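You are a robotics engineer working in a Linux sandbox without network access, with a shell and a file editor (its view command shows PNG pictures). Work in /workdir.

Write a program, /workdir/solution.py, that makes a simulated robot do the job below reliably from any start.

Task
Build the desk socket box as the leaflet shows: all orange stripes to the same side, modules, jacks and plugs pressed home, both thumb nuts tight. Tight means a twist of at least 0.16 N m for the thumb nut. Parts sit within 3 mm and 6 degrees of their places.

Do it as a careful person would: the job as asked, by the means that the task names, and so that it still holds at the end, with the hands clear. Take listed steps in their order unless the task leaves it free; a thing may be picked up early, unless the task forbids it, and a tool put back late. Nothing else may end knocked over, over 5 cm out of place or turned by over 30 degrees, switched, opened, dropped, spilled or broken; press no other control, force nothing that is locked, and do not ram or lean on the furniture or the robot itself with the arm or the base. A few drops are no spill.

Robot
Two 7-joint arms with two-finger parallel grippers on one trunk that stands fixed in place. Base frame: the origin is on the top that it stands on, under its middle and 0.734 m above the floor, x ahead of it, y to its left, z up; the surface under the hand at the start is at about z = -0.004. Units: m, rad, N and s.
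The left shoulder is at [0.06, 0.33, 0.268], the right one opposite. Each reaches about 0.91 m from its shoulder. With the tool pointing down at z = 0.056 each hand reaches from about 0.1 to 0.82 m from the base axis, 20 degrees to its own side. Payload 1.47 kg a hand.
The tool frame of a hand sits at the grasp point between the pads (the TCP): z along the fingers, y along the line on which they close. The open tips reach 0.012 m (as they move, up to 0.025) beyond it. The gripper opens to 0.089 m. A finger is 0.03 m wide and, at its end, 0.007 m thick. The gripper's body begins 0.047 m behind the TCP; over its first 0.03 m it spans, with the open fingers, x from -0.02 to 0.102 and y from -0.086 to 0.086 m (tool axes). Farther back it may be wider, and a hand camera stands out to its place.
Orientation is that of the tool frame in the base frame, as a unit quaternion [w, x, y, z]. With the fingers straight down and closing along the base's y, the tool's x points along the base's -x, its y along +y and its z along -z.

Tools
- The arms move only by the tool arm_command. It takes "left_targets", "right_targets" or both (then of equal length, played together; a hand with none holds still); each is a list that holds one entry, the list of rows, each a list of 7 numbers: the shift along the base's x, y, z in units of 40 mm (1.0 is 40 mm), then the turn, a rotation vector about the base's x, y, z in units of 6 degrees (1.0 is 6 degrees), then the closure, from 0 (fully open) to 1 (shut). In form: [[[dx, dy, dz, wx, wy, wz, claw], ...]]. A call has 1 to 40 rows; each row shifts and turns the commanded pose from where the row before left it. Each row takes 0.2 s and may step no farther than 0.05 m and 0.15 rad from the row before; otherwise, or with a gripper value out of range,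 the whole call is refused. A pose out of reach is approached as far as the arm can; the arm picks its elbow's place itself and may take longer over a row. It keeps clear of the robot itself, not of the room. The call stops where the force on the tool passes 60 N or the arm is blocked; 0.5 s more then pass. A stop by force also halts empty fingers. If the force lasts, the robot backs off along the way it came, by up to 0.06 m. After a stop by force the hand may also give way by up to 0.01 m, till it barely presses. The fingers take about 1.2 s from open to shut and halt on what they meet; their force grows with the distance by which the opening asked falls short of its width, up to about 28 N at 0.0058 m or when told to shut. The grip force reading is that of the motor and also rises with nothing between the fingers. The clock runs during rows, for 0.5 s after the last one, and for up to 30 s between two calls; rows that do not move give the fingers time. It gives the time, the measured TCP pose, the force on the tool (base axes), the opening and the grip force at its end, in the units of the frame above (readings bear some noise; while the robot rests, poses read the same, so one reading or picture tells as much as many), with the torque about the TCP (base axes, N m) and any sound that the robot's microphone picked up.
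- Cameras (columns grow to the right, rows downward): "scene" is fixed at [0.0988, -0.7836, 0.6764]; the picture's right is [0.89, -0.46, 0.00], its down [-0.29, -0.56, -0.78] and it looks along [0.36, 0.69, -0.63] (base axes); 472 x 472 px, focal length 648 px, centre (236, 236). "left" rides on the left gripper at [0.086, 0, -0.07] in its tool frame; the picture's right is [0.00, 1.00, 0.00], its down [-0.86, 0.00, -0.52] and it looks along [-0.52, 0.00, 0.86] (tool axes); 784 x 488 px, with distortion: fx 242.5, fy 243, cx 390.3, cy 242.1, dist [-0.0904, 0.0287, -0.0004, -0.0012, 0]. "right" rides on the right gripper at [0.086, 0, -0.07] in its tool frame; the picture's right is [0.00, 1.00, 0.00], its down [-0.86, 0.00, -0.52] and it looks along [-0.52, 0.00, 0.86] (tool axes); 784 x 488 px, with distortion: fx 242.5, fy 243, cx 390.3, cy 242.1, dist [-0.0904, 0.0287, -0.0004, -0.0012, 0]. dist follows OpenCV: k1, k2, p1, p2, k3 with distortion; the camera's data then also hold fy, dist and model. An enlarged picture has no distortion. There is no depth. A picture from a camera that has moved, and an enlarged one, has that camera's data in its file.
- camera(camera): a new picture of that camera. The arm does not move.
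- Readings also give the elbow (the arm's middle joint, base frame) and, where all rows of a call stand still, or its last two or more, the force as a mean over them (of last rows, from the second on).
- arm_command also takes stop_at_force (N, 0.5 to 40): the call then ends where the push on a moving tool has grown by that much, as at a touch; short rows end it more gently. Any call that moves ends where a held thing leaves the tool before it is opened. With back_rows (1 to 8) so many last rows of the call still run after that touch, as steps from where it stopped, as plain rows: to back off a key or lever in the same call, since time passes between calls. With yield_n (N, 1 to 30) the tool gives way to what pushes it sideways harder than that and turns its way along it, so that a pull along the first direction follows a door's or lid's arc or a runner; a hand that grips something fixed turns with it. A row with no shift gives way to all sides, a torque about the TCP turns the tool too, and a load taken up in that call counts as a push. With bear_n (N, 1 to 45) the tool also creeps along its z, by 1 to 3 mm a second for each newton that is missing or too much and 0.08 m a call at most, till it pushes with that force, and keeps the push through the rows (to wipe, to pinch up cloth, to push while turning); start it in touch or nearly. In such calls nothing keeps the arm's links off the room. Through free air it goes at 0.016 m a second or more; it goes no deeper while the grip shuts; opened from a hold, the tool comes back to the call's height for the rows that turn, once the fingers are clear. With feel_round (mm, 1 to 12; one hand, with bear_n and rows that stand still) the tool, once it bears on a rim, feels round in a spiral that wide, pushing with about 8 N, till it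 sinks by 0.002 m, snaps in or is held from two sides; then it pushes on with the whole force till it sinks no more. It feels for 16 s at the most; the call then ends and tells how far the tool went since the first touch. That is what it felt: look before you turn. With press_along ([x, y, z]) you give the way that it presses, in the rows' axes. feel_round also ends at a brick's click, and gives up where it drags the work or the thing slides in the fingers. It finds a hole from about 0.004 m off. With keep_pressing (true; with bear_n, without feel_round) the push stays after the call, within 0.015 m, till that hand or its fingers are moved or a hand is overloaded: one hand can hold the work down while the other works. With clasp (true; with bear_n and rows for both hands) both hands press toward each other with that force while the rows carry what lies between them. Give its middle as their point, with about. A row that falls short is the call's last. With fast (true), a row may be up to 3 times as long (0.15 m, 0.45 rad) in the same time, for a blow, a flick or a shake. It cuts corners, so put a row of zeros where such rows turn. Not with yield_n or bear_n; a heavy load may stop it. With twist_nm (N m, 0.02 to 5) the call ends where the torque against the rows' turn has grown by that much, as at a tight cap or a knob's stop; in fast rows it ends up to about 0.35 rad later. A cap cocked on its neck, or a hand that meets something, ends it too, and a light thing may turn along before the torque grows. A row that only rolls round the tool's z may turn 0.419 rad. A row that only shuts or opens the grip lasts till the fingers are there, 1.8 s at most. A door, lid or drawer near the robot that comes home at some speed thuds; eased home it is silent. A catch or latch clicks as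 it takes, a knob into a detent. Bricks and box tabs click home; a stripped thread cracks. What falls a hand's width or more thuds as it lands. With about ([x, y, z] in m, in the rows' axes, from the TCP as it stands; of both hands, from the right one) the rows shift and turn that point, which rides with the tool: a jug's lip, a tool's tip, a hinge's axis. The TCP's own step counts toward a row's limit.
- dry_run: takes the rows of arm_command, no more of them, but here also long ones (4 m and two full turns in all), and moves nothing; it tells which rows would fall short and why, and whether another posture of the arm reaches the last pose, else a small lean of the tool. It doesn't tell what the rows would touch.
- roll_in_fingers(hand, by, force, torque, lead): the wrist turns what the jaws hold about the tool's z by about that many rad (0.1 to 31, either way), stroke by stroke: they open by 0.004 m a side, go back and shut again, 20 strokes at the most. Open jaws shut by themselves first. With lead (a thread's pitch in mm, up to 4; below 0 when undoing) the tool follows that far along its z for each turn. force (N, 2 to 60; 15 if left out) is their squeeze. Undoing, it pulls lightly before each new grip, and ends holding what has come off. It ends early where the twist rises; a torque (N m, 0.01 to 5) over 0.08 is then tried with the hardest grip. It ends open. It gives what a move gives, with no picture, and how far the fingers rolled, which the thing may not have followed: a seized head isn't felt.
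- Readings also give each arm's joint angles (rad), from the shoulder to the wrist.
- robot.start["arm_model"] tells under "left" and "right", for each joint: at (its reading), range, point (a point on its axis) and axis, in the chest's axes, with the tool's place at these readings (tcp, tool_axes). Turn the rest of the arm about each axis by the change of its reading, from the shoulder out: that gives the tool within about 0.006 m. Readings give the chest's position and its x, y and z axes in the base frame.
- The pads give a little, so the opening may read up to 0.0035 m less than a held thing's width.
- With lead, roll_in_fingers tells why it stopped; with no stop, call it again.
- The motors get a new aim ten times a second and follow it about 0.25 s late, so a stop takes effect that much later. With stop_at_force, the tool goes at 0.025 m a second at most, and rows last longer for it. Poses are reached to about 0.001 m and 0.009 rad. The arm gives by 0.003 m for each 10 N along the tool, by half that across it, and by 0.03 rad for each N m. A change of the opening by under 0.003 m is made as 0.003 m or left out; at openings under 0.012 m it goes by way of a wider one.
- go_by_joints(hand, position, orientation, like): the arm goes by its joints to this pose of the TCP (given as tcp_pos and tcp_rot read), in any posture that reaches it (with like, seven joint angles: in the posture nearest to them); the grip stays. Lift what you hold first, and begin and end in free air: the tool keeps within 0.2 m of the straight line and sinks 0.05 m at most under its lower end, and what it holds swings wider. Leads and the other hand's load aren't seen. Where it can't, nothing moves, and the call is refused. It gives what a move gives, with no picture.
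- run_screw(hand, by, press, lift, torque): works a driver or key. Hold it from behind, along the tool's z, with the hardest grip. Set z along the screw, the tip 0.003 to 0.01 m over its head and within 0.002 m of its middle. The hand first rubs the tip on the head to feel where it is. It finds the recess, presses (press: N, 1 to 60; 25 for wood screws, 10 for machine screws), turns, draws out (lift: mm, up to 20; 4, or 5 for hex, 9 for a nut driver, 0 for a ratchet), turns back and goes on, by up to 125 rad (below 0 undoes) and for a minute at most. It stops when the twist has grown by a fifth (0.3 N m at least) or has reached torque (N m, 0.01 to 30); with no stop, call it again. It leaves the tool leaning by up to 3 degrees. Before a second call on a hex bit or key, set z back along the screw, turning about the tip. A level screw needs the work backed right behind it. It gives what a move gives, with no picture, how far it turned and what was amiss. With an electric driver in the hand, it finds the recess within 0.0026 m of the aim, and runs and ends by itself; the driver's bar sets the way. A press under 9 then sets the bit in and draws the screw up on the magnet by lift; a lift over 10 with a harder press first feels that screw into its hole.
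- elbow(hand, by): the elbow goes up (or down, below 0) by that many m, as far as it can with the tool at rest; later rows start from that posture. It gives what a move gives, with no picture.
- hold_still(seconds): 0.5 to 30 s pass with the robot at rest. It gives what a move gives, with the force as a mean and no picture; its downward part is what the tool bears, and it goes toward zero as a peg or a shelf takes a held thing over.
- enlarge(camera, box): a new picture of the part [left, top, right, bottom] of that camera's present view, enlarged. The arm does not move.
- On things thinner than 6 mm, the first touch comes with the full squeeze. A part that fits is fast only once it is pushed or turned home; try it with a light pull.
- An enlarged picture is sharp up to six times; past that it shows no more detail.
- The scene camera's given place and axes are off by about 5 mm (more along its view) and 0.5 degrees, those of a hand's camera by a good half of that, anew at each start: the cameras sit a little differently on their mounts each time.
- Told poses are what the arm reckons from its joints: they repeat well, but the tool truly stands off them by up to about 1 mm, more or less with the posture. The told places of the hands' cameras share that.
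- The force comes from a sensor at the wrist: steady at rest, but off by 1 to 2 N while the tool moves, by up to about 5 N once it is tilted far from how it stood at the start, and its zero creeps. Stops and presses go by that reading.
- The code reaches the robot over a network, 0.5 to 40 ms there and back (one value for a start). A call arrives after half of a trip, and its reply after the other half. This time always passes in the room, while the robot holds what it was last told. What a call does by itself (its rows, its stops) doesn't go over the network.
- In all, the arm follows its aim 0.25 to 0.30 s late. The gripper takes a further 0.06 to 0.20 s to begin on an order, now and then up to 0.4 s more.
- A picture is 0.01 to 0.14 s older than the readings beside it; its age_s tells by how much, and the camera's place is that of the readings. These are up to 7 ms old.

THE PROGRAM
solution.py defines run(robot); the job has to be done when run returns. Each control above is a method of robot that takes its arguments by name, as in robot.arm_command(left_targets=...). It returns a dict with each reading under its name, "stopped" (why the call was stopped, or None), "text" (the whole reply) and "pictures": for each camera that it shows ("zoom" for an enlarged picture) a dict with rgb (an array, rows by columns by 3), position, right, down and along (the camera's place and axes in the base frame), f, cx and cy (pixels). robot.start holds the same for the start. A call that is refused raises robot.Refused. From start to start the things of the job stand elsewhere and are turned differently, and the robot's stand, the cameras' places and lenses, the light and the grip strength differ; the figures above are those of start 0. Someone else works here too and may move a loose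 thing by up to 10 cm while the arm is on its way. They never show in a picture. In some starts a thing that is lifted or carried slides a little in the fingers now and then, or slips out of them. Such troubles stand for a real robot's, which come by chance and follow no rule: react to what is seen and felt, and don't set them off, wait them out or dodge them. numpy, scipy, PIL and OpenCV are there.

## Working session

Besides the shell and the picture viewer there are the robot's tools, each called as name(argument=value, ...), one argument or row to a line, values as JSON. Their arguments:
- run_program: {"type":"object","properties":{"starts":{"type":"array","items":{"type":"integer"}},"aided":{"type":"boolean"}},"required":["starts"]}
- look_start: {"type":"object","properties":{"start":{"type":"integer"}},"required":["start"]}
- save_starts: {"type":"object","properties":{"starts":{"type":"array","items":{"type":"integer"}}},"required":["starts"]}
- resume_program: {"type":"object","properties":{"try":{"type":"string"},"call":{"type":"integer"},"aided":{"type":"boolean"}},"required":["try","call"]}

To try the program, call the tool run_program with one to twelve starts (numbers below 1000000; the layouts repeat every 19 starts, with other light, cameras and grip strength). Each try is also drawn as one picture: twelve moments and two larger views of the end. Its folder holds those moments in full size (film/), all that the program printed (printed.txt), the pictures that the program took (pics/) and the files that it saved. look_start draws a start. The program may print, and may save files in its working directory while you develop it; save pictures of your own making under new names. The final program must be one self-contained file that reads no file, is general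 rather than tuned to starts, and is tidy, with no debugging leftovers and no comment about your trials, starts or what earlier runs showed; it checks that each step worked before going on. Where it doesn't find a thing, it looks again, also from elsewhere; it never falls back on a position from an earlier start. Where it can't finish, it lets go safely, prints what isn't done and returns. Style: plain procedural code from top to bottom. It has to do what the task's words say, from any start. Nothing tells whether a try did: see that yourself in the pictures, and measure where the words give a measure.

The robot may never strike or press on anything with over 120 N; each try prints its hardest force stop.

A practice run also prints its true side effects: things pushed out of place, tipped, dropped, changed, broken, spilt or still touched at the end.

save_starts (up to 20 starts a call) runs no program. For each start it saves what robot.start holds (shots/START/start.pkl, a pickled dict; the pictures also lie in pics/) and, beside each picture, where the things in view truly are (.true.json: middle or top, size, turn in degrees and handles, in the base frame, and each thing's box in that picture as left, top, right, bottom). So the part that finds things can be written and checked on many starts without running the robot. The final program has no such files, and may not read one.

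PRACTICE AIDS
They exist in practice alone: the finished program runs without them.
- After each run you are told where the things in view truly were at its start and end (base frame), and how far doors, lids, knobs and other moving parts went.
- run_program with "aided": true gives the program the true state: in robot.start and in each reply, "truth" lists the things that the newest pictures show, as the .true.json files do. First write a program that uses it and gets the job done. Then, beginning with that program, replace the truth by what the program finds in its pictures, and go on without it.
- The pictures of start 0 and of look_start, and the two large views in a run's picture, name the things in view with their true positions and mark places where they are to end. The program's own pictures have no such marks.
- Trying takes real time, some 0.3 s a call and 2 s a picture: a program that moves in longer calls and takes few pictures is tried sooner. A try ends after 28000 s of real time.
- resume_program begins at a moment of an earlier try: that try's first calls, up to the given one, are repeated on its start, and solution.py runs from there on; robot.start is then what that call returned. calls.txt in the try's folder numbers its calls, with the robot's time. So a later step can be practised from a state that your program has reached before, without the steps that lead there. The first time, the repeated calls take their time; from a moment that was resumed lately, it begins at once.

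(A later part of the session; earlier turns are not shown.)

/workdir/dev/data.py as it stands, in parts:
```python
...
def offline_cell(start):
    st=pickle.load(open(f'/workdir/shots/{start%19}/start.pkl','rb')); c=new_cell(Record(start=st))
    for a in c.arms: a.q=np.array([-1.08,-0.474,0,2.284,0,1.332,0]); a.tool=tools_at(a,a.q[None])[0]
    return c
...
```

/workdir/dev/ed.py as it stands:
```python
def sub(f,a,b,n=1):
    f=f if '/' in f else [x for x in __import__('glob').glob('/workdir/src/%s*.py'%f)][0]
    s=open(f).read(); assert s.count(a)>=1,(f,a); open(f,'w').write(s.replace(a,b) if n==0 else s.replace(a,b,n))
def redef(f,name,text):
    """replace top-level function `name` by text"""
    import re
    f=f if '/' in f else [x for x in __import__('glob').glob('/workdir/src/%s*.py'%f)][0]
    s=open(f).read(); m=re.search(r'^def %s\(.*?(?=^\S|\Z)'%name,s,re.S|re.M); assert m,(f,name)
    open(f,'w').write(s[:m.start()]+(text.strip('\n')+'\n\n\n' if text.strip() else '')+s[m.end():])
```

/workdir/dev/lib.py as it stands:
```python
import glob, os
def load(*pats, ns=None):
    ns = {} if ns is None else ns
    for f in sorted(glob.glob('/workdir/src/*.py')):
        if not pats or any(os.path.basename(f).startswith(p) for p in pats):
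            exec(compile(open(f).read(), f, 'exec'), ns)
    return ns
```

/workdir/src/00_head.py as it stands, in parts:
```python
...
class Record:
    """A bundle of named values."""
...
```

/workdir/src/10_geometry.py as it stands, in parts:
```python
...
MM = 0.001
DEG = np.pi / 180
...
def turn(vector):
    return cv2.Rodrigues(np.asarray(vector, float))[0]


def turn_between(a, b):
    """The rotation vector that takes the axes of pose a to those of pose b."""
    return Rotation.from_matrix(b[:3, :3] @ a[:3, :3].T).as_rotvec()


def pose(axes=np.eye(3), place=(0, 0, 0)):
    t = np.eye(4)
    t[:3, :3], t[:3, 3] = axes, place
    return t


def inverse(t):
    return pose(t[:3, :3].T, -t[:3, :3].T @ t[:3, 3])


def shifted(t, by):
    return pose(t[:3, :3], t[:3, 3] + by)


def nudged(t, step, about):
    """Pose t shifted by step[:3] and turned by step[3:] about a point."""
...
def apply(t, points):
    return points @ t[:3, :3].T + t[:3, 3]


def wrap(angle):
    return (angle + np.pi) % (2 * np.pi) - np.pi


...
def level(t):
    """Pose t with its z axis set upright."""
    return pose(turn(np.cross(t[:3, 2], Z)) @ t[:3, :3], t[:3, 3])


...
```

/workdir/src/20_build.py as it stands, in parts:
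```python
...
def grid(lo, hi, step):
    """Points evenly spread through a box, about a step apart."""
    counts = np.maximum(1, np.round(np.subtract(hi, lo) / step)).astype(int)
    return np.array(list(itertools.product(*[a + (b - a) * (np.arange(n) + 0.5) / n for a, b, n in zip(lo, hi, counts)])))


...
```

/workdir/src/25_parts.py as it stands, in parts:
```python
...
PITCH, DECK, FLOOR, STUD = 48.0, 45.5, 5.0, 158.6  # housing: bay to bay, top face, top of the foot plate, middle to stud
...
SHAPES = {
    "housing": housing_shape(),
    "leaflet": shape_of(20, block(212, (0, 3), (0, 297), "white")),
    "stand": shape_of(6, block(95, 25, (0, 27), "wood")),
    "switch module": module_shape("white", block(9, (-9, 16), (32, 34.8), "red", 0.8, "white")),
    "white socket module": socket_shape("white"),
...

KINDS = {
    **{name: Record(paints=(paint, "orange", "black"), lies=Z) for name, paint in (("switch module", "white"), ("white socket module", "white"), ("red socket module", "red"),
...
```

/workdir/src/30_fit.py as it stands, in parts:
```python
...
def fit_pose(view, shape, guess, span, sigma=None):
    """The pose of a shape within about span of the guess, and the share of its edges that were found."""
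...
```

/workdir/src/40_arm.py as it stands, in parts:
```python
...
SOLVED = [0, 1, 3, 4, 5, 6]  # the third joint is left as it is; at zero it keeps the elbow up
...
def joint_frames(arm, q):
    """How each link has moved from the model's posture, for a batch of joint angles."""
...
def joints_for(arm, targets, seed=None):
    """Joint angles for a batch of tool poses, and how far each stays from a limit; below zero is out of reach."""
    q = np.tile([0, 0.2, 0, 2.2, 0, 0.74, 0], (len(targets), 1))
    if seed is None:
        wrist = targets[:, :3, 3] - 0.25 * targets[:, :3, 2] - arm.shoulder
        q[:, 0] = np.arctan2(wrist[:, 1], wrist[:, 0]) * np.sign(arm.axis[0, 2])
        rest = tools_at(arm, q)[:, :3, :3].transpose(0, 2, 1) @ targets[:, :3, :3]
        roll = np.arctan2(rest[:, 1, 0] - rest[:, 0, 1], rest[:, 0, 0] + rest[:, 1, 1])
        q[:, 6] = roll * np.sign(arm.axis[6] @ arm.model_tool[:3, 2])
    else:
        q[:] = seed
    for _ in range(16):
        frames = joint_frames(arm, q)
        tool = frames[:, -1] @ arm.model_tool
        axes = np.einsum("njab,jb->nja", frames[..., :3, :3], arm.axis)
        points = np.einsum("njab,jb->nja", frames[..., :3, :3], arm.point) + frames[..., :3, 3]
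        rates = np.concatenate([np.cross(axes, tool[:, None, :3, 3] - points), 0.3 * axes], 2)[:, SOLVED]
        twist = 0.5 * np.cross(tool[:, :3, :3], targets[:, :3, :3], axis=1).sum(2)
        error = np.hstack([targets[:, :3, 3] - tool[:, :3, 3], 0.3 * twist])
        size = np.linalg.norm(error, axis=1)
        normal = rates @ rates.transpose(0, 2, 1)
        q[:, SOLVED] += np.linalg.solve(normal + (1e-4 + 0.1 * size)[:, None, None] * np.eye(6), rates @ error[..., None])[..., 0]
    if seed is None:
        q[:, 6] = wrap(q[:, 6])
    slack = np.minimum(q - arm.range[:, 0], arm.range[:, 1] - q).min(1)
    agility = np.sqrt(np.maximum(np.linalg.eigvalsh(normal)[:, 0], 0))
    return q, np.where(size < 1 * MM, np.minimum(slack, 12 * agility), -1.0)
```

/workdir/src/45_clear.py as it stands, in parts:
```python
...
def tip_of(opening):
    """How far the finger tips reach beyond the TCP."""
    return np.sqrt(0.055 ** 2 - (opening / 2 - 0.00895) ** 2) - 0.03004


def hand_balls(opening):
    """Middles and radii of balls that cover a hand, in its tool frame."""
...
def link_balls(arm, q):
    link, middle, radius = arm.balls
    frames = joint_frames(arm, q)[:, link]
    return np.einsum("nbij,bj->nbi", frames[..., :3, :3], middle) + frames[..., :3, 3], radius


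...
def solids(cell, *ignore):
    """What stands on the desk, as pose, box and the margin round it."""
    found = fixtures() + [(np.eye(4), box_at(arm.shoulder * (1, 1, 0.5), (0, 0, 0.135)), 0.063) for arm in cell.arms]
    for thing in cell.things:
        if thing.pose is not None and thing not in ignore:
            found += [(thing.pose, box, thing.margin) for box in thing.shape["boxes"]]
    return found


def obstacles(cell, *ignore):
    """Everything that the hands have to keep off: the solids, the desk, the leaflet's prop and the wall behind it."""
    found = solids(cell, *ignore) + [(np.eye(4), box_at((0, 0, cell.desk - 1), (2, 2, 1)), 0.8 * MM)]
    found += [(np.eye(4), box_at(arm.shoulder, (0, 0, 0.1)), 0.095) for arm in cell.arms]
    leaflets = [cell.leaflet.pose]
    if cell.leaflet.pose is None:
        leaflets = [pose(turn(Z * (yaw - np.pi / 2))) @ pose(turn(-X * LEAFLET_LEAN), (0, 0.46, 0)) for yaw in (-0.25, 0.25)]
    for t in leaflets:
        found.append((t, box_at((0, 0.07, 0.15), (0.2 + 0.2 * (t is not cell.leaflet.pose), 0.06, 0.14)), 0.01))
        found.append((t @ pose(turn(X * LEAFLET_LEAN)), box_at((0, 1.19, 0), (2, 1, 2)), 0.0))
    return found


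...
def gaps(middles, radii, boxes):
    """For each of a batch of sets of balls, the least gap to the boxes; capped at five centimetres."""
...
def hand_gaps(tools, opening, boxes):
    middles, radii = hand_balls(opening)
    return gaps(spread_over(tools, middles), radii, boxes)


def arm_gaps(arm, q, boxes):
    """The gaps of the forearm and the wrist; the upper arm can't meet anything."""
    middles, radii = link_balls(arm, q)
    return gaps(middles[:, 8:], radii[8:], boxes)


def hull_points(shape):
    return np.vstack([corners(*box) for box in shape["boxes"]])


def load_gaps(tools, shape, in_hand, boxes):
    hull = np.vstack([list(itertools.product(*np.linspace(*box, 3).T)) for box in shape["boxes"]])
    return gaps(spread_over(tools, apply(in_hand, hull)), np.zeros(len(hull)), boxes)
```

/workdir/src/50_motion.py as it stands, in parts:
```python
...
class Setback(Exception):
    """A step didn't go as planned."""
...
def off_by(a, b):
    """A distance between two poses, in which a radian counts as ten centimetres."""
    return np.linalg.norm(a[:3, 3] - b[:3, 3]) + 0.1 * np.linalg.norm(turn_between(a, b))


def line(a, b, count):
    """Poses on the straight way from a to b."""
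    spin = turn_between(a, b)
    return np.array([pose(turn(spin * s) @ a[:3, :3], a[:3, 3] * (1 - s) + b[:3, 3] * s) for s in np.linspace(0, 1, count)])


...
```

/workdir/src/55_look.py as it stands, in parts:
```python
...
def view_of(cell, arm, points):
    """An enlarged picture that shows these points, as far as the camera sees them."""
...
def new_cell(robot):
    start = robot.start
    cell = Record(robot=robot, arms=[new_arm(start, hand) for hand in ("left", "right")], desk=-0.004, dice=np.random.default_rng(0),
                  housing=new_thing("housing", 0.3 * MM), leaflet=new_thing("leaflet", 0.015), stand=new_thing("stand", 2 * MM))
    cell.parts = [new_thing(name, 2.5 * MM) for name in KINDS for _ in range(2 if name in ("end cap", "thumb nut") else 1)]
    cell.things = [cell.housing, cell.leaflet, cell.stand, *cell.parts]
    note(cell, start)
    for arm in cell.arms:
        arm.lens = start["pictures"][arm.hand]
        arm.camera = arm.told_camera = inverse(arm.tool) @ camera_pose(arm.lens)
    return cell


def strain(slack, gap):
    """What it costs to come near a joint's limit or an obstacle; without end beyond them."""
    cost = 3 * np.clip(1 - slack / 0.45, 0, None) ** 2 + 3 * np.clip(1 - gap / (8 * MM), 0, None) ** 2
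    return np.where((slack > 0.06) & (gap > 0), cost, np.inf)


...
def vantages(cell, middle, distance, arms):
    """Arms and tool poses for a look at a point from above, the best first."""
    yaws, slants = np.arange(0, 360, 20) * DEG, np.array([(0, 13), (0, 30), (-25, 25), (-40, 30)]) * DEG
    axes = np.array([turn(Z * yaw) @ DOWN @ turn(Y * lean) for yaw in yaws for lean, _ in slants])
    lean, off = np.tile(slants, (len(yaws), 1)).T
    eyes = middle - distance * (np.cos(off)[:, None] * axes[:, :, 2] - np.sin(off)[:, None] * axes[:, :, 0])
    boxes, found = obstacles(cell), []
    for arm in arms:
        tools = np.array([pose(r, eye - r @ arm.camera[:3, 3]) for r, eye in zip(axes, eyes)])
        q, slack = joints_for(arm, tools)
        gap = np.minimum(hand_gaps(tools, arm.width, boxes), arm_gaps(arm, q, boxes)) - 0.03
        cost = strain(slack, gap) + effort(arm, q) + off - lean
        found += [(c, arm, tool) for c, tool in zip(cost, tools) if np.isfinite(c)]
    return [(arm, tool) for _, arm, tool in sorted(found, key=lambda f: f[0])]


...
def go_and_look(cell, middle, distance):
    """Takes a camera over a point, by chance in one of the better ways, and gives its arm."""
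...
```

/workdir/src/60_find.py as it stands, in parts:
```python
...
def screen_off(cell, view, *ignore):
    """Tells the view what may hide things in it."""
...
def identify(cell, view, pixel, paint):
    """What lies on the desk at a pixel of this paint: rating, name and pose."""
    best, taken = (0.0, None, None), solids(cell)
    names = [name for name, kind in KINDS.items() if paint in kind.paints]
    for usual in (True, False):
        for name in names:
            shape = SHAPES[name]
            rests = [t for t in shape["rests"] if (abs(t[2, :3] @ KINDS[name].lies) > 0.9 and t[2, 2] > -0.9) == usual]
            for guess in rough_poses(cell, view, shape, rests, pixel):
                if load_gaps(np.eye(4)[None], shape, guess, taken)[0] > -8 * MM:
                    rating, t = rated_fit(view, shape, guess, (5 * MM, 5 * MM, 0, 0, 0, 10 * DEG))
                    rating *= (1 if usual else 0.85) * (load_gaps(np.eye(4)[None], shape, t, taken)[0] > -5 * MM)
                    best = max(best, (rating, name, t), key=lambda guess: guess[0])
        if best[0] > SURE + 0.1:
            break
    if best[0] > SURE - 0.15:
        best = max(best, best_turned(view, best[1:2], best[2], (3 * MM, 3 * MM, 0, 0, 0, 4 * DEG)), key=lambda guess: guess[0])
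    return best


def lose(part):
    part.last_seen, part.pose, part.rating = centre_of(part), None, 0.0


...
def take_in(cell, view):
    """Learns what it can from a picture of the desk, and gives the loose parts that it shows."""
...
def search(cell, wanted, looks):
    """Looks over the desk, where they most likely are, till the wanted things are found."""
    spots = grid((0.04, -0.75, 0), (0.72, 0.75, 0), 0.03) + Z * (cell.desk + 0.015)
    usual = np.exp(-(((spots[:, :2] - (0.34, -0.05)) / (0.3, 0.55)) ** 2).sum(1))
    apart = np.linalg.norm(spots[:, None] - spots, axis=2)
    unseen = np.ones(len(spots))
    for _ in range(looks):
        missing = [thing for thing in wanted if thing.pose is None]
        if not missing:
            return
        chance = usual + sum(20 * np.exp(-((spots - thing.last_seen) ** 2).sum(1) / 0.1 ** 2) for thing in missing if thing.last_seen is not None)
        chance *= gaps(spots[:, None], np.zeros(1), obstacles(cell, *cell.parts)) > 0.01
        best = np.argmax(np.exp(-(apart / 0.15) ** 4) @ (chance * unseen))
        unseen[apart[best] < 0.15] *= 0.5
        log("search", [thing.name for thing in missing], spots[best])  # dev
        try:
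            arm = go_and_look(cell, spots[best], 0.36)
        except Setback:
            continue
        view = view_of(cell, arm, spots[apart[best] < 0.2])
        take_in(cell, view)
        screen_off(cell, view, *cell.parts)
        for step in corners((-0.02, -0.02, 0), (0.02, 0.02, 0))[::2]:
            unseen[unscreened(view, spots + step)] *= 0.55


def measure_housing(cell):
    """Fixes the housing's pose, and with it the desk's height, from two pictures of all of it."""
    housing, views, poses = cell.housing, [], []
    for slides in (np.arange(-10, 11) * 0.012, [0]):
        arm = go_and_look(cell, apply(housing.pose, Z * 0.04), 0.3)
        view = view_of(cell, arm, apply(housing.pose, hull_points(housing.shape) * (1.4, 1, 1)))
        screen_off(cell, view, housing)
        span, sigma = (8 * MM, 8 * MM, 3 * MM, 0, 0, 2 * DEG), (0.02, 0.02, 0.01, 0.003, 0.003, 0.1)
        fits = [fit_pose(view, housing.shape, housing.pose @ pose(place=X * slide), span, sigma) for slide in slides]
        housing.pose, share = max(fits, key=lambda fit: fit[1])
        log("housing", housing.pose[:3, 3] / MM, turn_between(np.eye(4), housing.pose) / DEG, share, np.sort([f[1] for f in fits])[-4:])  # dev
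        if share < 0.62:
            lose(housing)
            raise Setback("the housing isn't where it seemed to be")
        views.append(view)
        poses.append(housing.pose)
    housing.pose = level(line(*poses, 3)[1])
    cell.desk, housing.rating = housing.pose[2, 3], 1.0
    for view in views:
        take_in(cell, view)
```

```bash
cd /workdir
python3 - <<'E'
exec(open('/workdir/dev/ed.py').read())
redef('60','measure_housing','''
def measure_housing(cell):
    """Fixes the housing's pose, and with it the desk's height, once two pictures of all of it agree."""
    housing, before = cell.housing, None
    span, sigma = (8 * MM, 8 * MM, 3 * MM, 0, 0, 2 * DEG), (0.02, 0.02, 0.01, 0.003, 0.003, 0.1)
    for _ in range(4):
        arm = go_and_look(cell, apply(housing.pose, Z * 0.04), 0.3)
        view = view_of(cell, arm, apply(housing.pose, hull_points(housing.shape) * (1.3, 1, 1)))
        screen_off(cell, view, housing, *seated_parts(cell))
        shape = assembly(cell)
        t, share = max((fit_pose(view, shape, housing.pose @ pose(place=X * 0.012 * i), span, sigma) for i in range(-10, 11)), key=lambda fit: fit[1])
        log("housing", t[:3, 3] / MM, turn_between(np.eye(4), t) / DEG, share)  # dev
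        if share > 0.6 and before is not None and off_by(t, before) < 4 * MM:
            move_housing(cell, line(t, before, 3)[1])
            cell.desk, housing.rating = housing.pose[2, 3], 1.0
            return take_in(cell, view)
        if share > 0.5:
            before = t
            move_housing(cell, t)
    lose(housing)
    raise Setback("the housing isn't where it seemed to be")
''')
sub('60','def measure_housing','''def seated_parts(cell):
    return [part for part in cell.parts if part.seated]


def move_housing(cell, t):
    cell.housing.pose = level(t)
    for part in seated_parts(cell):
        part.pose = cell.housing.pose @ part.seat


def assembly(cell):
    """The shape of the housing with all that sits in it."""
    shapes = [(cell.housing.shape, np.eye(4))] + [(part.shape, part.seat) for part in seated_parts(cell)]
    tables = [dict(shape["edges"], **{end: apply(t, shape["edges"][end]) for end in ("a", "b")},
                   **{side: shape["edges"][side] @ t[:3, :3].T for side in ("n1", "n2")}) for shape, t in shapes]
    boxes = np.vstack([np.sort(apply(t, shape["boxes"]), 1) for shape, t in shapes])
    return dict(cell.housing.shape, boxes=boxes, spacing=5 * MM, edges={key: np.concatenate([table[key] for table in tables]) for key in tables[0]})


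def measure_housing''')
s=open('src/25_parts.py').read()
s=s[:s.index('KINDS = {')]+'''
def kind(paints, lies, grip, turns, entry, proud):
    """How a part shows and usually lies, the box to hold it by, in how many turns it is the same,
    and how far above its seat it enters and may be let go."""
    return Record(paints=paints, lies=lies, grip=grip, turns=turns, entry=entry * MM, proud=proud * MM, grasps=None)


MODULES = {"switch module": "white", "white socket module": "white", "red socket module": "red",
           "charging module": "black", "data module": "black", "phone module": "blue"}
JACKS = ("yellow jack", "green jack", "purple jack", "red jack")
KINDS = {
    **{name: kind((paint, "orange", "black"), Z, 1, 1, 24, 6) for name, paint in MODULES.items()},
    **{name: kind(name.split()[:1], X, 1, 2, 15, 6) for name in JACKS},
    "end cap": kind(("black",), Z, 0, 1, 49, 0),
    "thumb nut": kind(("yellow",), Z, 0, 12, 9, 7),
    "charger": kind(("white",), Y, 0, 2, 19, 8),
    "adaptor": kind(("black",), Y, 0, 2, 19, 8),
    "stick light": kind(("green",), Y, 0, 2, 12, 3),
}


def in_bay(bay, x, y, z):
    """A place on a seated module, in the housing's frame."""
    return pose(place=np.array([(bay - 2.5) * PITCH + x, y, DECK - 24 + z]) * MM)


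def on_stud(end, z):
    return pose(turn(Z * np.pi * (end < 0)).round(), np.array([end * STUD, 0, z]) * MM)


# the leaflet's steps: what goes where, in the frame of the housing, whose stripe is at -y like those of the modules
STEPS = [
    [(name, in_bay(bay, 0, 0, 0)) for bay, name in enumerate(MODULES)],
    [(name, in_bay(4 + i // 2, 21 * (i % 2) - 10.5, 2, 17)) for i, name in enumerate(JACKS)],
    [("end cap", on_stud(end, FLOOR)) for end in (-1, 1)],
    [("thumb nut", on_stud(end, FLOOR + 40)) for end in (-1, 1)],
    [("charger", in_bay(1, 0, 2, 13)), ("adaptor", in_bay(2, 0, 2, 13)), ("stick light", in_bay(3, 0, 8, 20))],
]


def new_thing(name, margin):
    return Record(name=name, shape=SHAPES[name], kind=KINDS.get(name), pose=None, rating=0.0, margin=margin, seated=False, seat=None, last_seen=None)
'''
open('src/25_parts.py','w').write(s)
sub('55','''[new_thing(name, 2.5 * MM) for name in KINDS for _ in range(2 if name in ("end cap", "thumb nut") else 1)]''','''[new_thing(name, 2.5 * MM) for step in STEPS for name, _ in step]''')
sub('45','[(thing.pose, box, thing.margin) for box','[(thing.pose, box, 0.5 * MM if thing.seated else thing.margin) for box')
E
cat > src/70_plan.py <<'E'
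# ---------------------------------------------------------------- choosing grasps

SPARE = 0.012  # how much wider than a part the fingers come down on it
RELAY = 2.0  # the cost of putting a part down to take it anew


def grasps_of(part):
    """Many poses of the tool on a part, with their widths and how poor a hold each gives."""
    if part.kind.grasps is None:
        box, found = part.shape["boxes"][part.kind.grip], []
        if part.name == "thumb nut":
            box = np.array([(-3, -12, 0), (3, 12, 14)]) * MM
        for axis, sign, angle in itertools.product(range(part.name == "thumb nut", 2), (-1, 1), np.arange(0, 360, 5) * DEG):
            closing = sign * np.eye(3)[axis]
            axes = turn(closing * angle) @ np.column_stack([np.cross(closing, -Z), closing, -Z])
            width, face = np.ptp(box[:, axis]), box * (1 - np.abs(closing))
            points = (grid(*face, np.ptp(face, axis=0).max() / 16) - face.mean(0)) @ axes
            shifts, depths = (v.ravel() for v in np.meshgrid(np.arange(-10, 11, 5) * MM, points[:, 2].min() + np.arange(4, 30, 1.5) * MM))
            held = (np.abs(points[:, 0] - shifts[:, None]) < 0.014) & (np.abs(points[:, 2] - depths[:, None] + 0.019) < 0.018)
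            share = held / np.maximum(held.sum(1, keepdims=True), 1)
            middles = share @ points
            leverage = np.sqrt(np.maximum(share @ (points ** 2).sum(1) - (middles ** 2).sum(1), 0))
            area = held.mean(1) * np.prod(np.delete(np.ptp(box, axis=0), axis))
            sideways = np.linalg.norm((middles @ axes.T + face.mean(0) - part.shape["middle"])[:, :2], axis=1)
            flaws = (4 * MM / (leverage + 1e-6)) ** 2 + 30e-6 / (area + 1e-9) + (sideways / 0.012) ** 2 + (shifts / 0.025) ** 2 + (depths / 0.06) ** 2
            found += [(pose(axes, face.mean(0) + axes @ (shift, 0, depth - tip_of(width))), width, flaw, len(found))
                      for shift, depth, flaw in zip(shifts, depths, flaws) if flaw < 3]
        part.kind.grasps = Record(**dict(zip(("poses", "widths", "flaws", "groups"), map(np.array, zip(*found)))))
    return part.kind.grasps


def some_of(grasps, chosen):
    return Record(**{key: values[chosen] for key, values in vars(grasps).items()})


def alike(part, t):
    """The poses in which a part looks the same as in t."""
    return np.array([t @ pose(turn(Z * 2 * np.pi * i / part.kind.turns)) for i in range(part.kind.turns)])


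def heights(tools, widths):
    """How high the lowest point of the shut hand is at each pose."""
    lowest = np.zeros(len(tools))
    for width in np.unique(widths):
        middles, radii = hand_balls(width)
        same = widths == width
        lowest[same] = (tools[same, 2, :3] @ middles.T - radii - 2 * MM * (radii > 0.01)).min(1) + tools[same, 2, 3]
    return lowest - 2.2 * MM * np.abs(2 * tools[:, 2, 0] * tools[:, 2, 2])


def hold_costs(cell, part, poses, grasps, spare=SPARE, ease=8 * MM):
    """What it costs each arm to hold a part at each of some poses by each grasp; without end where it can't."""
    tools = (poses[:, None] @ grasps.poses).reshape(-1, 4, 4)
    widths, groups = np.tile(grasps.widths, len(poses)), (np.arange(len(poses))[:, None] * 10 ** 6 + grasps.groups).ravel()
    boxes = obstacles(cell, part)
    near = [box for box in boxes if box[1][0, 2] > -1.5 or box[1][1, 2] > 1]
    gap = np.where((tools[:, 2, 2] < 0.05) & (np.abs(tools[:, 2, 1]) < 0.3) & (heights(tools, widths) > cell.desk + 2 * MM), 0.05, -1)
    for width, (more, rise) in itertools.product(np.unique(widths), ((0, 0), (spare, 0), (spare, 0.03), (spare, 0.06))):
        live = (widths == width) & (gap > 0)
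        raised = tools[live] + pose(np.zeros((3, 3)), Z * rise) - pose(np.zeros((3, 3)))
        gap[live] = np.minimum(gap[live], hand_gaps(raised, width + more, near))
    live, costs = np.nonzero(gap > 0)[0], np.full((2, len(tools)), np.inf)
    if len(live):
        _, first, group = np.unique(groups[live], return_index=True, return_inverse=True)
        lean = np.arccos(np.clip(-tools[live, 2, 2], -1, 1))
        for cost, arm in zip(costs, cell.arms):
            q, slack = joints_for(arm, tools[live[first]])
            slack = np.minimum(slack, joints_for(arm, tools[live[first]] + pose(np.zeros((3, 3)), Z * 0.07) - pose(np.zeros((3, 3))), q)[1])
            cost[live] = strain(slack[group], np.minimum(gap[live] * 8 * MM / ease, arm_gaps(arm, q, boxes)[group] - 5 * MM)) + lean ** 2
    return costs.reshape(2, len(poses), -1).transpose(1, 0, 2)


def free_spots(cell, part, count):
    """Poses by chance in which a part could rest in the open, well within the desk."""
    places = grid((0.13, -0.47, 0), (0.52, 0.37, 0), 0.015) + Z * (cell.desk + 0.06)
    size = np.linalg.norm(part.shape["hi"] - part.shape["lo"]) / 2
    others = [(t, box + np.array([[0, 0, 0], [0, 0, 0.06]]) * (t[2, 2] > 0.99), margin) for t, box, margin in solids(cell, part)]
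    room = np.minimum(gaps(places[:, None] - 0.05 * Z, np.array([size]), others), gaps(places[:, None], np.array([size]), obstacles(cell, part)[-2:]))
    chance = np.clip(room - 0.015, 1e-6, None) ** 3
    rests = part.shape["rests"]
    likely = np.array([1 + 6 * (t[2, 2] > 0.99) + 6 * (abs(t[2, :3] @ part.kind.lies) > 0.9) for t in rests])
    picks = zip(cell.dice.choice(places, count, p=chance / chance.sum()), cell.dice.choice(len(rests), count, p=likely / likely.sum()))
    spots = []
    for place, i in picks:
        t = pose(turn(Z * cell.dice.uniform(0, 2 * np.pi))) @ rests[i]
        spots.append(shifted(t, (place - apply(t, part.shape["middle"])) * (1, 1, 0) + Z * cell.desk))
    return np.array(spots)


def seat_costs(cell, part, seats, grasps):
    """The costs of bringing a part to each of the seats; an upright hand, or else one with its camera on top, sees them best."""
    raised = np.array([shifted(t, Z * part.kind.proud) for t in seats])
    camera_side = grasps.poses[:, 2, 0]
    return hold_costs(cell, part, raised, grasps, 6 * MM, 3 * MM) + np.where(camera_side > 0, 2.5, 12) * camera_side ** 2 + grasps.flaws


def plan_move(cell, part, seats):
    """The next move of a part on its best way to one of the seats: there at once, or first to a spot on the desk."""
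    grasps, starts = grasps_of(part), alike(part, part.pose)
    here, there = hold_costs(cell, part, starts, grasps) + grasps.flaws, seat_costs(cell, part, seats, grasps)
    goals, onward = seats, there
    if (here.min(0) + there.min(0)).min() > RELAY + there.min() + 1.0:
        fits = [heights(t @ grasps.poses, grasps.widths) > 2.5 * MM for t in part.shape["rests"]]
        order = np.argsort(grasps.flaws + np.minimum(here.min((0, 1)), 9) + np.minimum(there.min((0, 1)), 9))
        marks = np.column_stack([grasps.groups, *fits, np.isfinite(here).any((0, 1)), np.isfinite(there).any((0, 1))])
        few = order[np.unique(marks[order], axis=0, return_index=True)[1]]
        grasps, here, there = some_of(grasps, few), here[..., few], there[..., few]
        spots = free_spots(cell, part, 150)
        costs, onward = hold_costs(cell, part, spots, grasps), there
        for _ in range(3):
            from_spots = (costs + grasps.flaws + onward.min(0)).min((1, 2))
            onward = np.vstack([there, costs + RELAY + from_spots[:, None, None]])
        goals = np.vstack([seats, spots])
    total = here.min(0) + onward.min(0)
    side, g = np.unravel_index(np.argmin(total), total.shape)
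    log("plan", part.name, total[side, g], "direct", (here.min(0) + there.min(0)).min(), "here", here.min(), "there", there.min())  # dev
    if np.isinf(total[side, g]):
        raise Setback("found no way to carry the %s" % part.name)
    goal = np.argmin(onward[:, side, g])
    return Record(arm=cell.arms[side], start=starts[np.argmin(here[:, side, g])], grasp=grasps.poses[g], width=grasps.widths[g],
                  goal=goals[goal], final=goal < len(seats))
E
cat > dev/p1.py <<'E'
exec(open('/workdir/dev/data.py').read())
L=[]
def log(*a): L.append(a)
def lean(t): return np.sign(t[2,0])*np.degrees(np.arccos(np.clip(-t[2,2],-1,1)))
def state_cell(s):
    d=pickle.load(open(sorted(glob.glob(f'/workdir/runs/*_start{s}/state/*.pkl'))[0],'rb')); c=offline_cell(s); c.desk=d['desk']
    for t,u in zip(c.things,d['things']): t.pose=u['pose']
    return c
if __name__=='__main__':
  for s in map(int,sys.argv[1:]):
    c=state_cell(s); t0=time.time(); out=[]
    for step in STEPS:
        for name,seat in step:
            P=[p for p in c.parts if p.name==name and not p.seated and p.pose is not None]
            if not P: continue
            p=P[0]; txt=name.split()[0][:4]+':'
            for i in range(4):
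                try: m=plan_move(c,p,alike(p,c.housing.pose@seat))
                except Setback: txt+='FAIL(%.1f,%.1f)'%(L[-1][6],L[-1][8]); break
                txt+='%s%d/%d'%(m.arm.hand[0].upper(),round(lean(m.start@m.grasp)),round(lean(m.goal@m.grasp)))+('(%.1f)'%L[-1][2] if i==0 else '')
                p.pose=m.goal
                if m.final: break
            p.seated=True; p.seat=seat; p.pose=c.housing.pose@seat; out.append(txt)
    print(s,'%.0fs'%(time.time()-t0),' '.join(out))
E
(python3 dev/p1.py 1 4 6 7 > /tmp/a.txt 2>&1 &  python3 dev/p1.py 13 15 16 17 18; wait; cat /tmp/a.txt)
```

```text
Still running in the background as job /tmp/bash_jobs.1000/e5ad2d38f398 (pid 3541).
```

```bash
cd /workdir; cat /tmp/bash_jobs.1000/e5ad2d38f398/rc 2>/dev/null; cat /tmp/bash_jobs.1000/e5ad2d38f398/stdout /tmp/bash_jobs.1000/e5ad2d38f398/stderr; cat /tmp/a.txt; ps aux --sort=-%cpu | head -5 | cut -c1-150; free -m
```

```text
0
13 167s swit:R0/0(0.7) whit:R16/15(1.3) red:R-1/0(0.7) char:L-2/0(0.7) data:R10/10(3.2)L0/0 phon:L-35/-35(3.8)L0/0 yell:R1/0(9.2)R50/-35L0/0 gree:L-35/50(7.4)L5/5 purp:R-20/65(7.0)L0/0 red:R-20/65(7.4)L5/5 end:L25/25(2.1) end:R25/25(2.3) thum:L-19/-20(6.4) thum:L0/0(3.7) char:L-45/45(5.1) adap:L-46/45(6.4) stic:R0/0(0.5)
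15 163s swit:L1/0(0.7) whit:R1/0(0.7) red:L-1/0(0.7) char:L-1/0(0.7) data:L0/0(0.7) phon:R5/5(1.0) yell:R51/-35(6.3)R0/0 gree:R50/-35(6.9)R5/5 purp:L-2/0(9.9)L50/-35R0/0 red:R-5/-5(10.0)R50/-35R5/5 end:R-20/-20(2.5) end:R0/0(0.5) thum:L0/0(3.8) thum:R0/0(3.7) char:L20/20(6.4)L-40/50 adap:R-44/45(3.3) stic:R0/0(0.5)
16 144s swit:L-10/-10(1.3) whit:L-9/-10(1.3) red:L-4/-5(2.9) char:L1/0(0.7) phon:L5/5(0.8) gree:R56/-30(6.7)L0/0 purp:L-2/0(9.6)R50/-35L0/0 red:R-21/65(7.2)L5/5 end:L15/15(1.7) end:R5/5(2.8)L0/0 thum:L19/20(5.2) thum:R25/25(6.5) char:L-1/0(6.0)L-40/50 adap:R-45/45(7.1) stic:R15/15(0.9)
17 165s swit:R20/20(1.7) whit:R-5/-5(0.8) red:L10/10(1.3) char:L-45/-45(4.8)L0/0 phon:L1/0(0.7) yell:L-35/50(6.9)R0/0 gree:L55/-30(8.0)L5/5 purp:R-16/70(7.2)L0/0 red:FAIL(inf,0.9) end:L4/5(3.2)R10/10 end:R-20/-20(2.6) thum:R1/0(3.7) thum:L1/0(3.7) char:L1/0(6.0)R-40/50 adap:R-41/50(7.2) stic:L0/0(0.5)
18 179s swit:R1/0(0.7) whit:L2/0(0.7) red:R10/10(1.0) char:R19/20(1.7) data:L1/0(0.7) phon:R-1/0(3.1)L5/5 yell:R-22/65(7.7)L0/0 gree:R51/-35(6.7)L5/5 purp:L-5/-5(9.6)R50/-35L0/0 red:L-17/70(9.0)L5/5 end:L1/0(0.5) end:R-30/-30(3.3)L5/5 thum:L1/0(4.1) thum:L25/25(6.4) char:R-5/-5(6.0)L-40/50 adap:L0/0(7.5)R70/-20 stic:R20/20(1.3)
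1 160s swit:R0/0(0.7) whit:R-1/0(0.7) red:L20/20(1.7) char:L1/0(0.7) data:R9/10(1.0) phon:L0/0(0.7) yell:L-20/65(6.9)L0/0 gree:L50/-35(7.4)L5/5 purp:L-21/-20(10.8)R50/-35L0/0 red:L51/-35(6.8)L5/5 end:L40/40(3.0) end:L40/40(5.2)L0/0 thum:L4/5(4.0) thum:L1/0(3.7) char:R-21/70(4.8) adap:R-35/55(7.5) stic:L10/10(0.7)
4 171s swit:R0/0(0.7) whit:L-10/-10(1.6) red:R41/40(4.4)R0/0 char:R-1/0(0.7) phon:L-20/-20(2.8) yell:L-35/50(6.9)L0/0 gree:R-21/65(7.7)L5/5 purp:R1/0(9.6)R50/-35L-5/-5 red:R-16/70(9.8)L5/5 end:L15/15(0.8) end:L1/0(0.6) thum:R5/5(3.7) thum:R14/15(4.9) char:L-5/-5(6.0)R-40/50 adap:R2/0(7.8)R70/-20 stic:L20/20(1.2)
6 144s swit:R15/15(3.2)L0/0 whit:R19/20(3.3)L0/0 red:L-5/-5(0.9) char:L-1/0(0.7) data:FAIL(inf,0.4) phon:L0/0(0.7) yell:R-16/70(6.9)L0/0 gree:R50/-35(6.7)L5/5 purp:L-31/55(7.3)L0/0 red:R1/0(9.9)R50/-35R5/5 end:L16/15(1.8) end:R14/15(1.1) thum:L1/0(3.7) thum:L0/0(4.1) adap:L-5/-5(6.0)L-40/50
7 182s swit:L-1/0(0.7) whit:L-1/0(0.7) red:L16/15(2.9) char:L15/15(1.3) data:L-9/-10(1.8) phon:R0/0(3.1)L0/0 yell:R56/-30(6.2)L-5/-5 gree:L1/0(9.9)R50/-35L5/5 purp:L1/0(9.8)R50/-35L0/0 end:L10/10(0.7) end:L10/10(3.1)L0/0 thum:L5/5(3.9) thum:R0/0(7.5)L0/0 char:L1/0(6.0)L-40/50 adap:R-20/-20(8.1)R65/-25 stic:R30/30(2.7)
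1 160s swit:R0/0(0.7) whit:R-1/0(0.7) red:L20/20(1.7) char:L1/0(0.7) data:R9/10(1.0) phon:L0/0(0.7) yell:L-20/65(6.9)L0/0 gree:L50/-35(7.4)L5/5 purp:L-21/-20(10.8)R50/-35L0/0 red:L51/-35(6.8)L5/5 end:L40/40(3.0) end:L40/40(5.2)L0/0 thum:L4/5(4.0) thum:L1/0(3.7) char:R-21/70(4.8) adap:R-35/55(7.5) stic:L10/10(0.7)
4 171s swit:R0/0(0.7) whit:L-10/-10(1.6) red:R41/40(4.4)R0/0 char:R-1/0(0.7) phon:L-20/-20(2.8) yell:L-35/50(6.9)L0/0 gree:R-21/65(7.7)L5/5 purp:R1/0(9.6)R50/-35L-5/-5 red:R-16/70(9.8)L5/5 end:L15/15(0.8) end:L1/0(0.6) thum:R5/5(3.7) thum:R14/15(4.9) char:L-5/-5(6.0)R-40/50 adap:R2/0(7.8)R70/-20 stic:L20/20(1.2)
6 144s swit:R15/15(3.2)L0/0 whit:R19/20(3.3)L0/0 red:L-5/-5(0.9) char:L-1/0(0.7) data:FAIL(inf,0.4) phon:L0/0(0.7) yell:R-16/70(6.9)L0/0 gree:R50/-35(6.7)L5/5 purp:L-31/55(7.3)L0/0 red:R1/0(9.9)R50/-35R5/5 end:L16/15(1.8) end:R14/15(1.1) thum:L1/0(3.7) thum:L0/0(4.1) adap:L-5/-5(6.0)L-40/50
7 182s swit:L-1/0(0.7) whit:L-1/0(0.7) red:L16/15(2.9) char:L15/15(1.3) data:L-9/-10(1.8) phon:R0/0(3.1)L0/0 yell:R56/-30(6.2)L-5/-5 gree:L1/0(9.9)R50/-35L5/5 purp:L1/0(9.8)R50/-35L0/0 end:L10/10(0.7) end:L10/10(3.1)L0/0 thum:L5/5(3.9) thum:R0/0(7.5)L0/0 char:L1/0(6.0)L-40/50 adap:R-20/-20(8.1)R65/-25 stic:R30/30(2.7)
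USER       PID %CPU %MEM    VSZ   RSS TTY      STAT START   TIME COMMAND
root         1  0.2  0.3  65176 13160 ?        S<Ll 03:12   0:23 /process_api --firecracker-init --addr 0.0.0.0:2024 --max-ws-buffer-size 32768 --bloc
root        43  0.0  0.0      0     0 ?        SN   03:12   0:01 [khugepaged]
643        446  0.0  0.0   7664  1204 ?        Sl   03:12   0:01 line_io_tools/binary_backend --uid 1000 --gid 1000 --startup-timeout 60 --env {"AWS_C
               total        used        free      shared  buff/cache   available
Mem:            3984         264        3817          13          53        3720
Swap:              0           0           0
```

```bash
cd /workdir && timeout 500 python3 -m cProfile -s tottime dev/p1.py 17 2>&1 | sed -n 7,22p | cut -c1-130; python3 -c "
exec(open('/workdir/dev/p1.py').read().split('if __name__')[0])
for s,n in ((6,'data module'),(17,'red jack')):
    c=state_cell(s); p=[p for p in c.parts if p.name==n][0]; print(p.pose[:3,3], apply(inverse(c.leaflet.pose@pose(turn(X*LEAFLET_LEAN))),p.pose[:3,3]))
for p in c.parts: print(p.name,len(grasps_of(p).poses),end='; ')
"
```

```text
   493436   89.164    0.000   89.164    0.000 {method 'reduce' of 'numpy.ufunc' objects}
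      478   34.170    0.071  128.095    0.268 45_clear.py:79(gaps)
     7116   21.378    0.003   21.378    0.003 {built-in method numpy._core._multiarray_umath.c_einsum}
     3538    5.673    0.002    5.688    0.002 40_arm.py:22(joint_frames)
    22505    5.234    0.000   27.536    0.001 _linalg.py:2623(norm)
      208    2.651    0.013   20.117    0.097 40_arm.py:35(joints_for)
     3328    1.572    0.000    1.622    0.000 _linalg.py:382(solve)
       22    1.431    0.065    5.248    0.239 70_plan.py:7(grasps_of)
      102    1.284    0.013    1.589    0.016 70_plan.py:41(heights)
   325595    0.887    0.000    2.005    0.000 _methods.py:117(_mean)
    11160    0.740    0.000    1.349    0.000 numeric.py:1556(cross)
      356    0.684    0.002   13.707    0.039 45_clear.py:94(spread_over)
      208    0.511    0.002    0.513    0.002 _linalg.py:1286(eigvalsh)
   303393    0.449    0.000    0.635    0.000 _twodim_base_impl.py:176(eye)
   325595    0.442    0.000    0.552    0.000 _methods.py:75(_count_reduce_items)
       53    0.397    0.007  164.299    3.100 70_plan.py:51(hold_costs)
[ 0.727 -0.085  0.026] [-0.038  0.201  0.032]
[ 0.557  0.273 -0.003] [-0.255  0.021  0.006]
switch module 19072; white socket module 19072; red socket module 19072; charging module 19072; data module 19072; phone module 19072; yellow jack 23576; green jack 23576; purple jack 23576; red jack 23576; end cap 16380; end cap 16380; thumb nut 11444; thumb nut 11444; charger 23442; adaptor 22708; stick light 23836; 
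```

```bash
cd /workdir && python3 - <<'E'
exec(open('/workdir/dev/ed.py').read())
redef('45','gaps','''
def gaps(tools, middles, radii, boxes, most=0.02):
    """For a body of balls at each of a batch of poses, the least gap to the boxes, up to the most that matters."""
    balls = (tools[:, :3].transpose(1, 0, 2).reshape(-1, 4) @ np.vstack([middles.T, np.ones(len(middles))])).astype(np.float32)
    return ball_gaps(balls.reshape(3, len(tools), len(middles)), np.broadcast_to(radii, len(middles)).astype(np.float32), boxes, most)


def ball_gaps(balls, radii, boxes, most):
    least = np.full(balls.shape[1], most)
    lo, hi = (balls - radii).min(2), (balls + radii).max(2)
    for t, box, margin in boxes:
        middle, half = apply(t, (box[0] + box[1]) / 2)[:, None], (box[1] - box[0])[:, None] / 2
        extent = np.abs(t[:3, :3]) @ half + margin + most
        near = ((lo < middle + extent) & (hi > middle - extent)).all(0)
        if near.any():
            local = t[:3, :3].T.astype(np.float32) @ (balls[:, near].reshape(3, -1) - middle.astype(np.float32))
            out = np.abs(local) - half.astype(np.float32)
            gap = np.sqrt((np.maximum(out, 0) ** 2).sum(0)) + np.minimum(out.max(0), 0)
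            least[near] = np.minimum(least[near], (gap.reshape(-1, len(radii)) - radii).min(1) - margin)
    return least


def room_at(points, boxes, most=0.02):
    return ball_gaps(points.T[..., None], np.zeros(1), boxes, most)
''')
redef('45','spread_over','''
def spread_over(poses, points):
    return points @ poses[:, :3, :3].transpose(0, 2, 1) + poses[:, None, :3, 3]
''')
redef('45','hand_gaps','''
def hand_gaps(tools, opening, boxes, most=0.02):
    middles, radii = hand_balls(opening)
    return np.minimum(*[gaps(tools, middles[part], radii[part], boxes, most) for part in (radii < 0.01, radii > 0.01)])
''')
redef('45','arm_gaps','''
def arm_gaps(arm, q, boxes):
    """The gaps of the forearm and the wrist; the upper arm can't meet anything."""
    middles, radii = link_balls(arm, q)
    return ball_gaps(middles[:, 8:].transpose(2, 0, 1), radii[8:], boxes, 0.05)
''')
sub('45','return gaps(spread_over(tools, apply(in_hand, hull)), np.zeros(len(hull)), boxes)','return gaps(tools, apply(in_hand, hull), 0, boxes)')
sub('55','hand_gaps(tools, arm.width, boxes), arm_gaps','hand_gaps(tools, arm.width, boxes, 0.05), arm_gaps')
sub('60','gaps(spots[:, None], np.zeros(1), obstacles(cell, *cell.parts)) > 0.01','room_at(spots, obstacles(cell, *cell.parts)) > 0.01')
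sub('60','best, taken = (0.0, None, None), solids(cell)','best, taken = (0.0, None, None), solids(cell) + obstacles(cell)[-2:] * (cell.leaflet.pose is not None)')
sub('55','new_thing("leaflet", 0.015)','new_thing("leaflet", 7 * MM)')
sub('45','''0.06, 0.14)), 0.01))''','''0.06, 0.14)), 7 * MM))''')
sub('10','''def shifted(t, by):
    return pose(t[:3, :3], t[:3, 3] + by)''','''def shifted(t, by):
    """A pose, or a batch of them, shifted."""
    t = np.array(t)
    t[..., :3, 3] += by
    return t''')
s=open('src/40_arm.py').read()
a=s.index('    for _ in range(16):')
s=s[:a]+'''    live, miss, agility = np.arange(len(q)), np.ones(len(q)), np.zeros(len(q))
    for left in range(15, -1, -1):
        frames = joint_frames(arm, q[live])
        tool = frames[:, -1] @ arm.model_tool
        axes = (frames[..., :3, :3] @ arm.axis[..., None])[..., 0]
        points = (frames[..., :3, :3] @ arm.point[..., None])[..., 0] + frames[..., :3, 3]
        rates = np.concatenate([np.cross(axes, tool[:, None, :3, 3] - points), 0.3 * axes], 2)[:, SOLVED]
        twist = 0.5 * np.cross(tool[:, :3, :3], targets[live, :3, :3], axis=1).sum(2)
        error = np.hstack([targets[live, :3, 3] - tool[:, :3, 3], 0.3 * twist])
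        size = np.linalg.norm(error, axis=1)
        normal = rates @ rates.transpose(0, 2, 1)
        q[np.ix_(live, SOLVED)] += np.linalg.solve(normal + (1e-4 + 0.1 * size)[:, None, None] * np.eye(6), rates @ error[..., None])[..., 0]
        done = (size < 0.2 * MM) | (size > 0.97 * miss[live]) & (left < 11) | (left == 0)
        miss[live], agility[live[done]] = size, np.sqrt(np.maximum(np.linalg.eigvalsh(normal[done])[:, 0], 0))
        live = live[~done]
        if not len(live):
            break
    if seed is None:
        q[:, 6] = wrap(q[:, 6])
    slack = np.minimum(q - arm.range[:, 0], arm.range[:, 1] - q).min(1)
    return q, np.where(miss < 1 * MM, np.minimum(slack, 12 * agility), -1.0)
'''
open('src/40_arm.py','w').write(s)
redef('70','grasps_of','''
def grasps_across(part, closing, box):
    """Poses of the tool that close along an axis on a box of a part, each with its width, its flaws and its direction."""
    width, face = np.abs(closing) @ (box[1] - box[0]), box * (1 - np.abs(closing))
    cover, area = grid(*face, np.ptp(face, axis=0).max() / 16) - face.mean(0), np.prod(box[1] - box[0]) / width
    first = X if closing[2] else -Z
    for angle in np.arange(0, 360, 5) * DEG:
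        axes = turn(closing * angle) @ np.column_stack([np.cross(closing, first), closing, first])
        points = cover @ axes
        shifts, depths = (v.ravel() for v in np.meshgrid(np.arange(-10, 11, 5) * MM, points[:, 2].min() + np.r_[4:13:1.5, 14:30:3] * MM))
        held = (np.abs(points[:, 0] - shifts[:, None]) < 0.014) & (np.abs(points[:, 2] - depths[:, None] + 0.019) < 0.018)
        share = held / np.maximum(held.sum(1, keepdims=True), 1)
        middles = share @ points
        leverage = np.sqrt(np.maximum(share @ (points ** 2).sum(1) - (middles ** 2).sum(1), 1e-12))
        aside = np.linalg.norm((middles @ axes.T + face.mean(0) - part.shape["middle"])[:, :2], axis=1)
        flaws = (3 * MM / leverage) ** 2 + 20e-6 / (held.mean(1) * area + 1e-9) + (aside / 0.012) ** 2 + (shifts / 0.025) ** 2 + (depths / 0.06) ** 2
        places = np.column_stack([shifts, 0 * shifts, depths - tip_of(width)]) @ axes.T + face.mean(0) + np.abs(closing) * box.mean(0)
        yield [(pose(axes, place), width, flaw) for place, flaw in zip(places, flaws) if flaw < 3]


def grasps_of(part):
    """Many poses of the tool on a part; those of a group differ only by a shift."""
    if part.kind.grasps is None:
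        box = part.shape["boxes"][part.kind.grip]
        ways_to_close = [(X, box), (Y, box)]
        if part.name == "thumb nut":
            ways_to_close = [(Y, np.array([(-3, -12, 0), (3, 12, 14)]) * MM)]
        if part.name in JACKS:
            ways_to_close.append((Z, np.array([part.shape["boxes"][0, 0], (*part.shape["boxes"][0, 1, :2], box[1, 2])])))
        groups = [group for closing, box in ways_to_close for sign in (-1, 1) for group in grasps_across(part, sign * closing, box)]
        found = [(*grasp, i) for i, group in enumerate(groups) for grasp in group]
        part.kind.grasps = Record(**dict(zip(("poses", "widths", "flaws", "groups"), map(np.array, zip(*found)))))
    return part.kind.grasps
''')
redef('70','hold_costs','''
def hold_costs(cell, part, poses, grasps, spare=SPARE, ease=8 * MM):
    """What it costs each arm to hold a part at each of some poses by each grasp; without end where it can't."""
    costs = np.full((len(poses), 2, len(grasps.poses)), np.inf)
    upward = np.einsum("ni,gij->ngj", poses[:, 2, :3], grasps.poses[:, :3, :3])
    n, g = np.nonzero((upward[..., 2] < -0.05) & (np.abs(upward[..., 1]) < 0.3))
    above = heights(poses[n] @ grasps.poses[g], grasps.widths[g]) > cell.desk + 2 * MM
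    n, g = n[above], g[above]
    tools, gap = poses[n] @ grasps.poses[g], np.zeros(len(n))
    boxes = [box for box in obstacles(cell, part) if box[1][1, 2] != cell.desk]
    tall = [box for box in boxes if apply(box[0], box[1][1])[2] > 0.09]
    for width in np.unique(grasps.widths[g]):
        same = grasps.widths[g] == width
        checks = ((0, width, boxes), (0, width + spare, boxes), (0.03, width + spare, tall), (0.06, width + spare, tall))
        gap[same] = np.min([hand_gaps(shifted(tools[same], Z * rise), opening, some, ease) for rise, opening, some in checks], 0)
    n, g, tools, gap = (v[gap > 0] for v in (n, g, tools, gap))
    if len(n):
        _, first, group = np.unique(n * 10 ** 6 + grasps.groups[g], return_index=True, return_inverse=True)
        for side, arm in enumerate(cell.arms):
            q, slack = joints_for(arm, tools[first])
            slack = np.minimum(slack, joints_for(arm, shifted(tools[first], Z * 0.07), q)[1])
            room = np.minimum(gap * 8 * MM / ease, arm_gaps(arm, q, boxes)[group] - 5 * MM)
            costs[n, side, g] = strain(slack[group], room) + np.arccos(np.clip(-tools[:, 2, 2], -1, 1)) ** 2
    return costs
''')
sub('70','''    others = [(t, box + np.array([[0, 0, 0], [0, 0, 0.06]]) * (t[2, 2] > 0.99), margin) for t, box, margin in solids(cell, part)]
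    room = np.minimum(gaps(places[:, None] - 0.05 * Z, np.array([size]), others), gaps(places[:, None], np.array([size]), obstacles(cell, part)[-2:]))
    chance = np.clip(room - 0.015, 1e-6, None) ** 3''','''    room = room_at(places, solids(cell, part) + obstacles(cell)[-2:], size + 0.06) - size
    chance = np.clip(room - 0.012, 1e-6, None) ** 3''')
sub('70','+ Z * (cell.desk + 0.06)','+ Z * (cell.desk + 0.01)')
sub('70','''    raised = np.array([shifted(t, Z * part.kind.proud) for t in seats])
    camera_side = grasps.poses[:, 2, 0]
    return hold_costs(cell, part, raised, grasps, 6 * MM, 3 * MM) + np.where(camera_side > 0, 2.5, 12) * camera_side ** 2 + grasps.flaws''','''    camera_side = grasps.poses[:, 2, 0]
    slant = np.where(camera_side > 0, 2.5, 12) * camera_side ** 2 + 1.5 * np.abs(camera_side)
    return hold_costs(cell, part, shifted(seats, Z * part.kind.proud), grasps, 6 * MM, 3 * MM) + slant + grasps.flaws''')
E
timeout 500 python3 -m cProfile -s tottime dev/p1.py 17 2>&1 | sed -n 1,20p | cut -c1-430
```

```text
17 22s swit:R20/20(1.8) whit:R-5/-5(0.7) red:L10/10(1.3) char:L-45/-45(4.4)L0/0 phon:L1/0(0.4) yell:L-35/50(6.7)R0/0 gree:L50/-35(7.7)L0/0 purp:R-16/70(6.8)L0/0 red:L-7/-7(9.8)L50/-35L0/0 end:L-9/-10(2.8)R5/5 end:R-20/-20(3.0) thum:R-1/0(3.7) thum:L1/0(3.5) char:L1/0(7.3)R-45/45 adap:R-46/45(6.4) stic:L0/0(0.3)
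         4766741 function calls (4744380 primitive calls) in 23.437 seconds

   Ordered by: internal time

   ncalls  tottime  percall  cumtime  percall filename:lineno(function)
      934    5.157    0.006    8.917    0.010 45_clear.py:85(ball_gaps)
   173749    3.619    0.000    3.619    0.000 {method 'reduce' of 'numpy.ufunc' objects}
     2994    3.361    0.001    3.371    0.001 40_arm.py:22(joint_frames)
      232    2.851    0.012    8.479    0.037 40_arm.py:35(joints_for)
     2760    0.770    0.000    0.802    0.000 _linalg.py:382(solve)
      174    0.714    0.004    0.714    0.004 {built-in method numpy._core._multiarray_umath.c_einsum}
     2760    0.689    0.000    0.709    0.000 _linalg.py:1286(eigvalsh)
    42435    0.540    0.000    0.540    0.000 {method 'reshape' of 'numpy.ndarray' objects}
     4526    0.511    0.000    1.843    0.000 70_plan.py:7(grasps_across)
      113    0.433    0.004    0.603    0.005 70_plan.py:50(heights)
    10600    0.432    0.000    0.831    0.000 numeric.py:1556(cross)
    67244    0.319    0.000    0.319    0.000 {method 'astype' of 'numpy.ndarray' objects}
      808    0.311    0.000    8.671    0.011 45_clear.py:79(gaps)
   232609    0.302    0.000    0.425    0.000 _twodim_base_impl.py:176(eye)
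```

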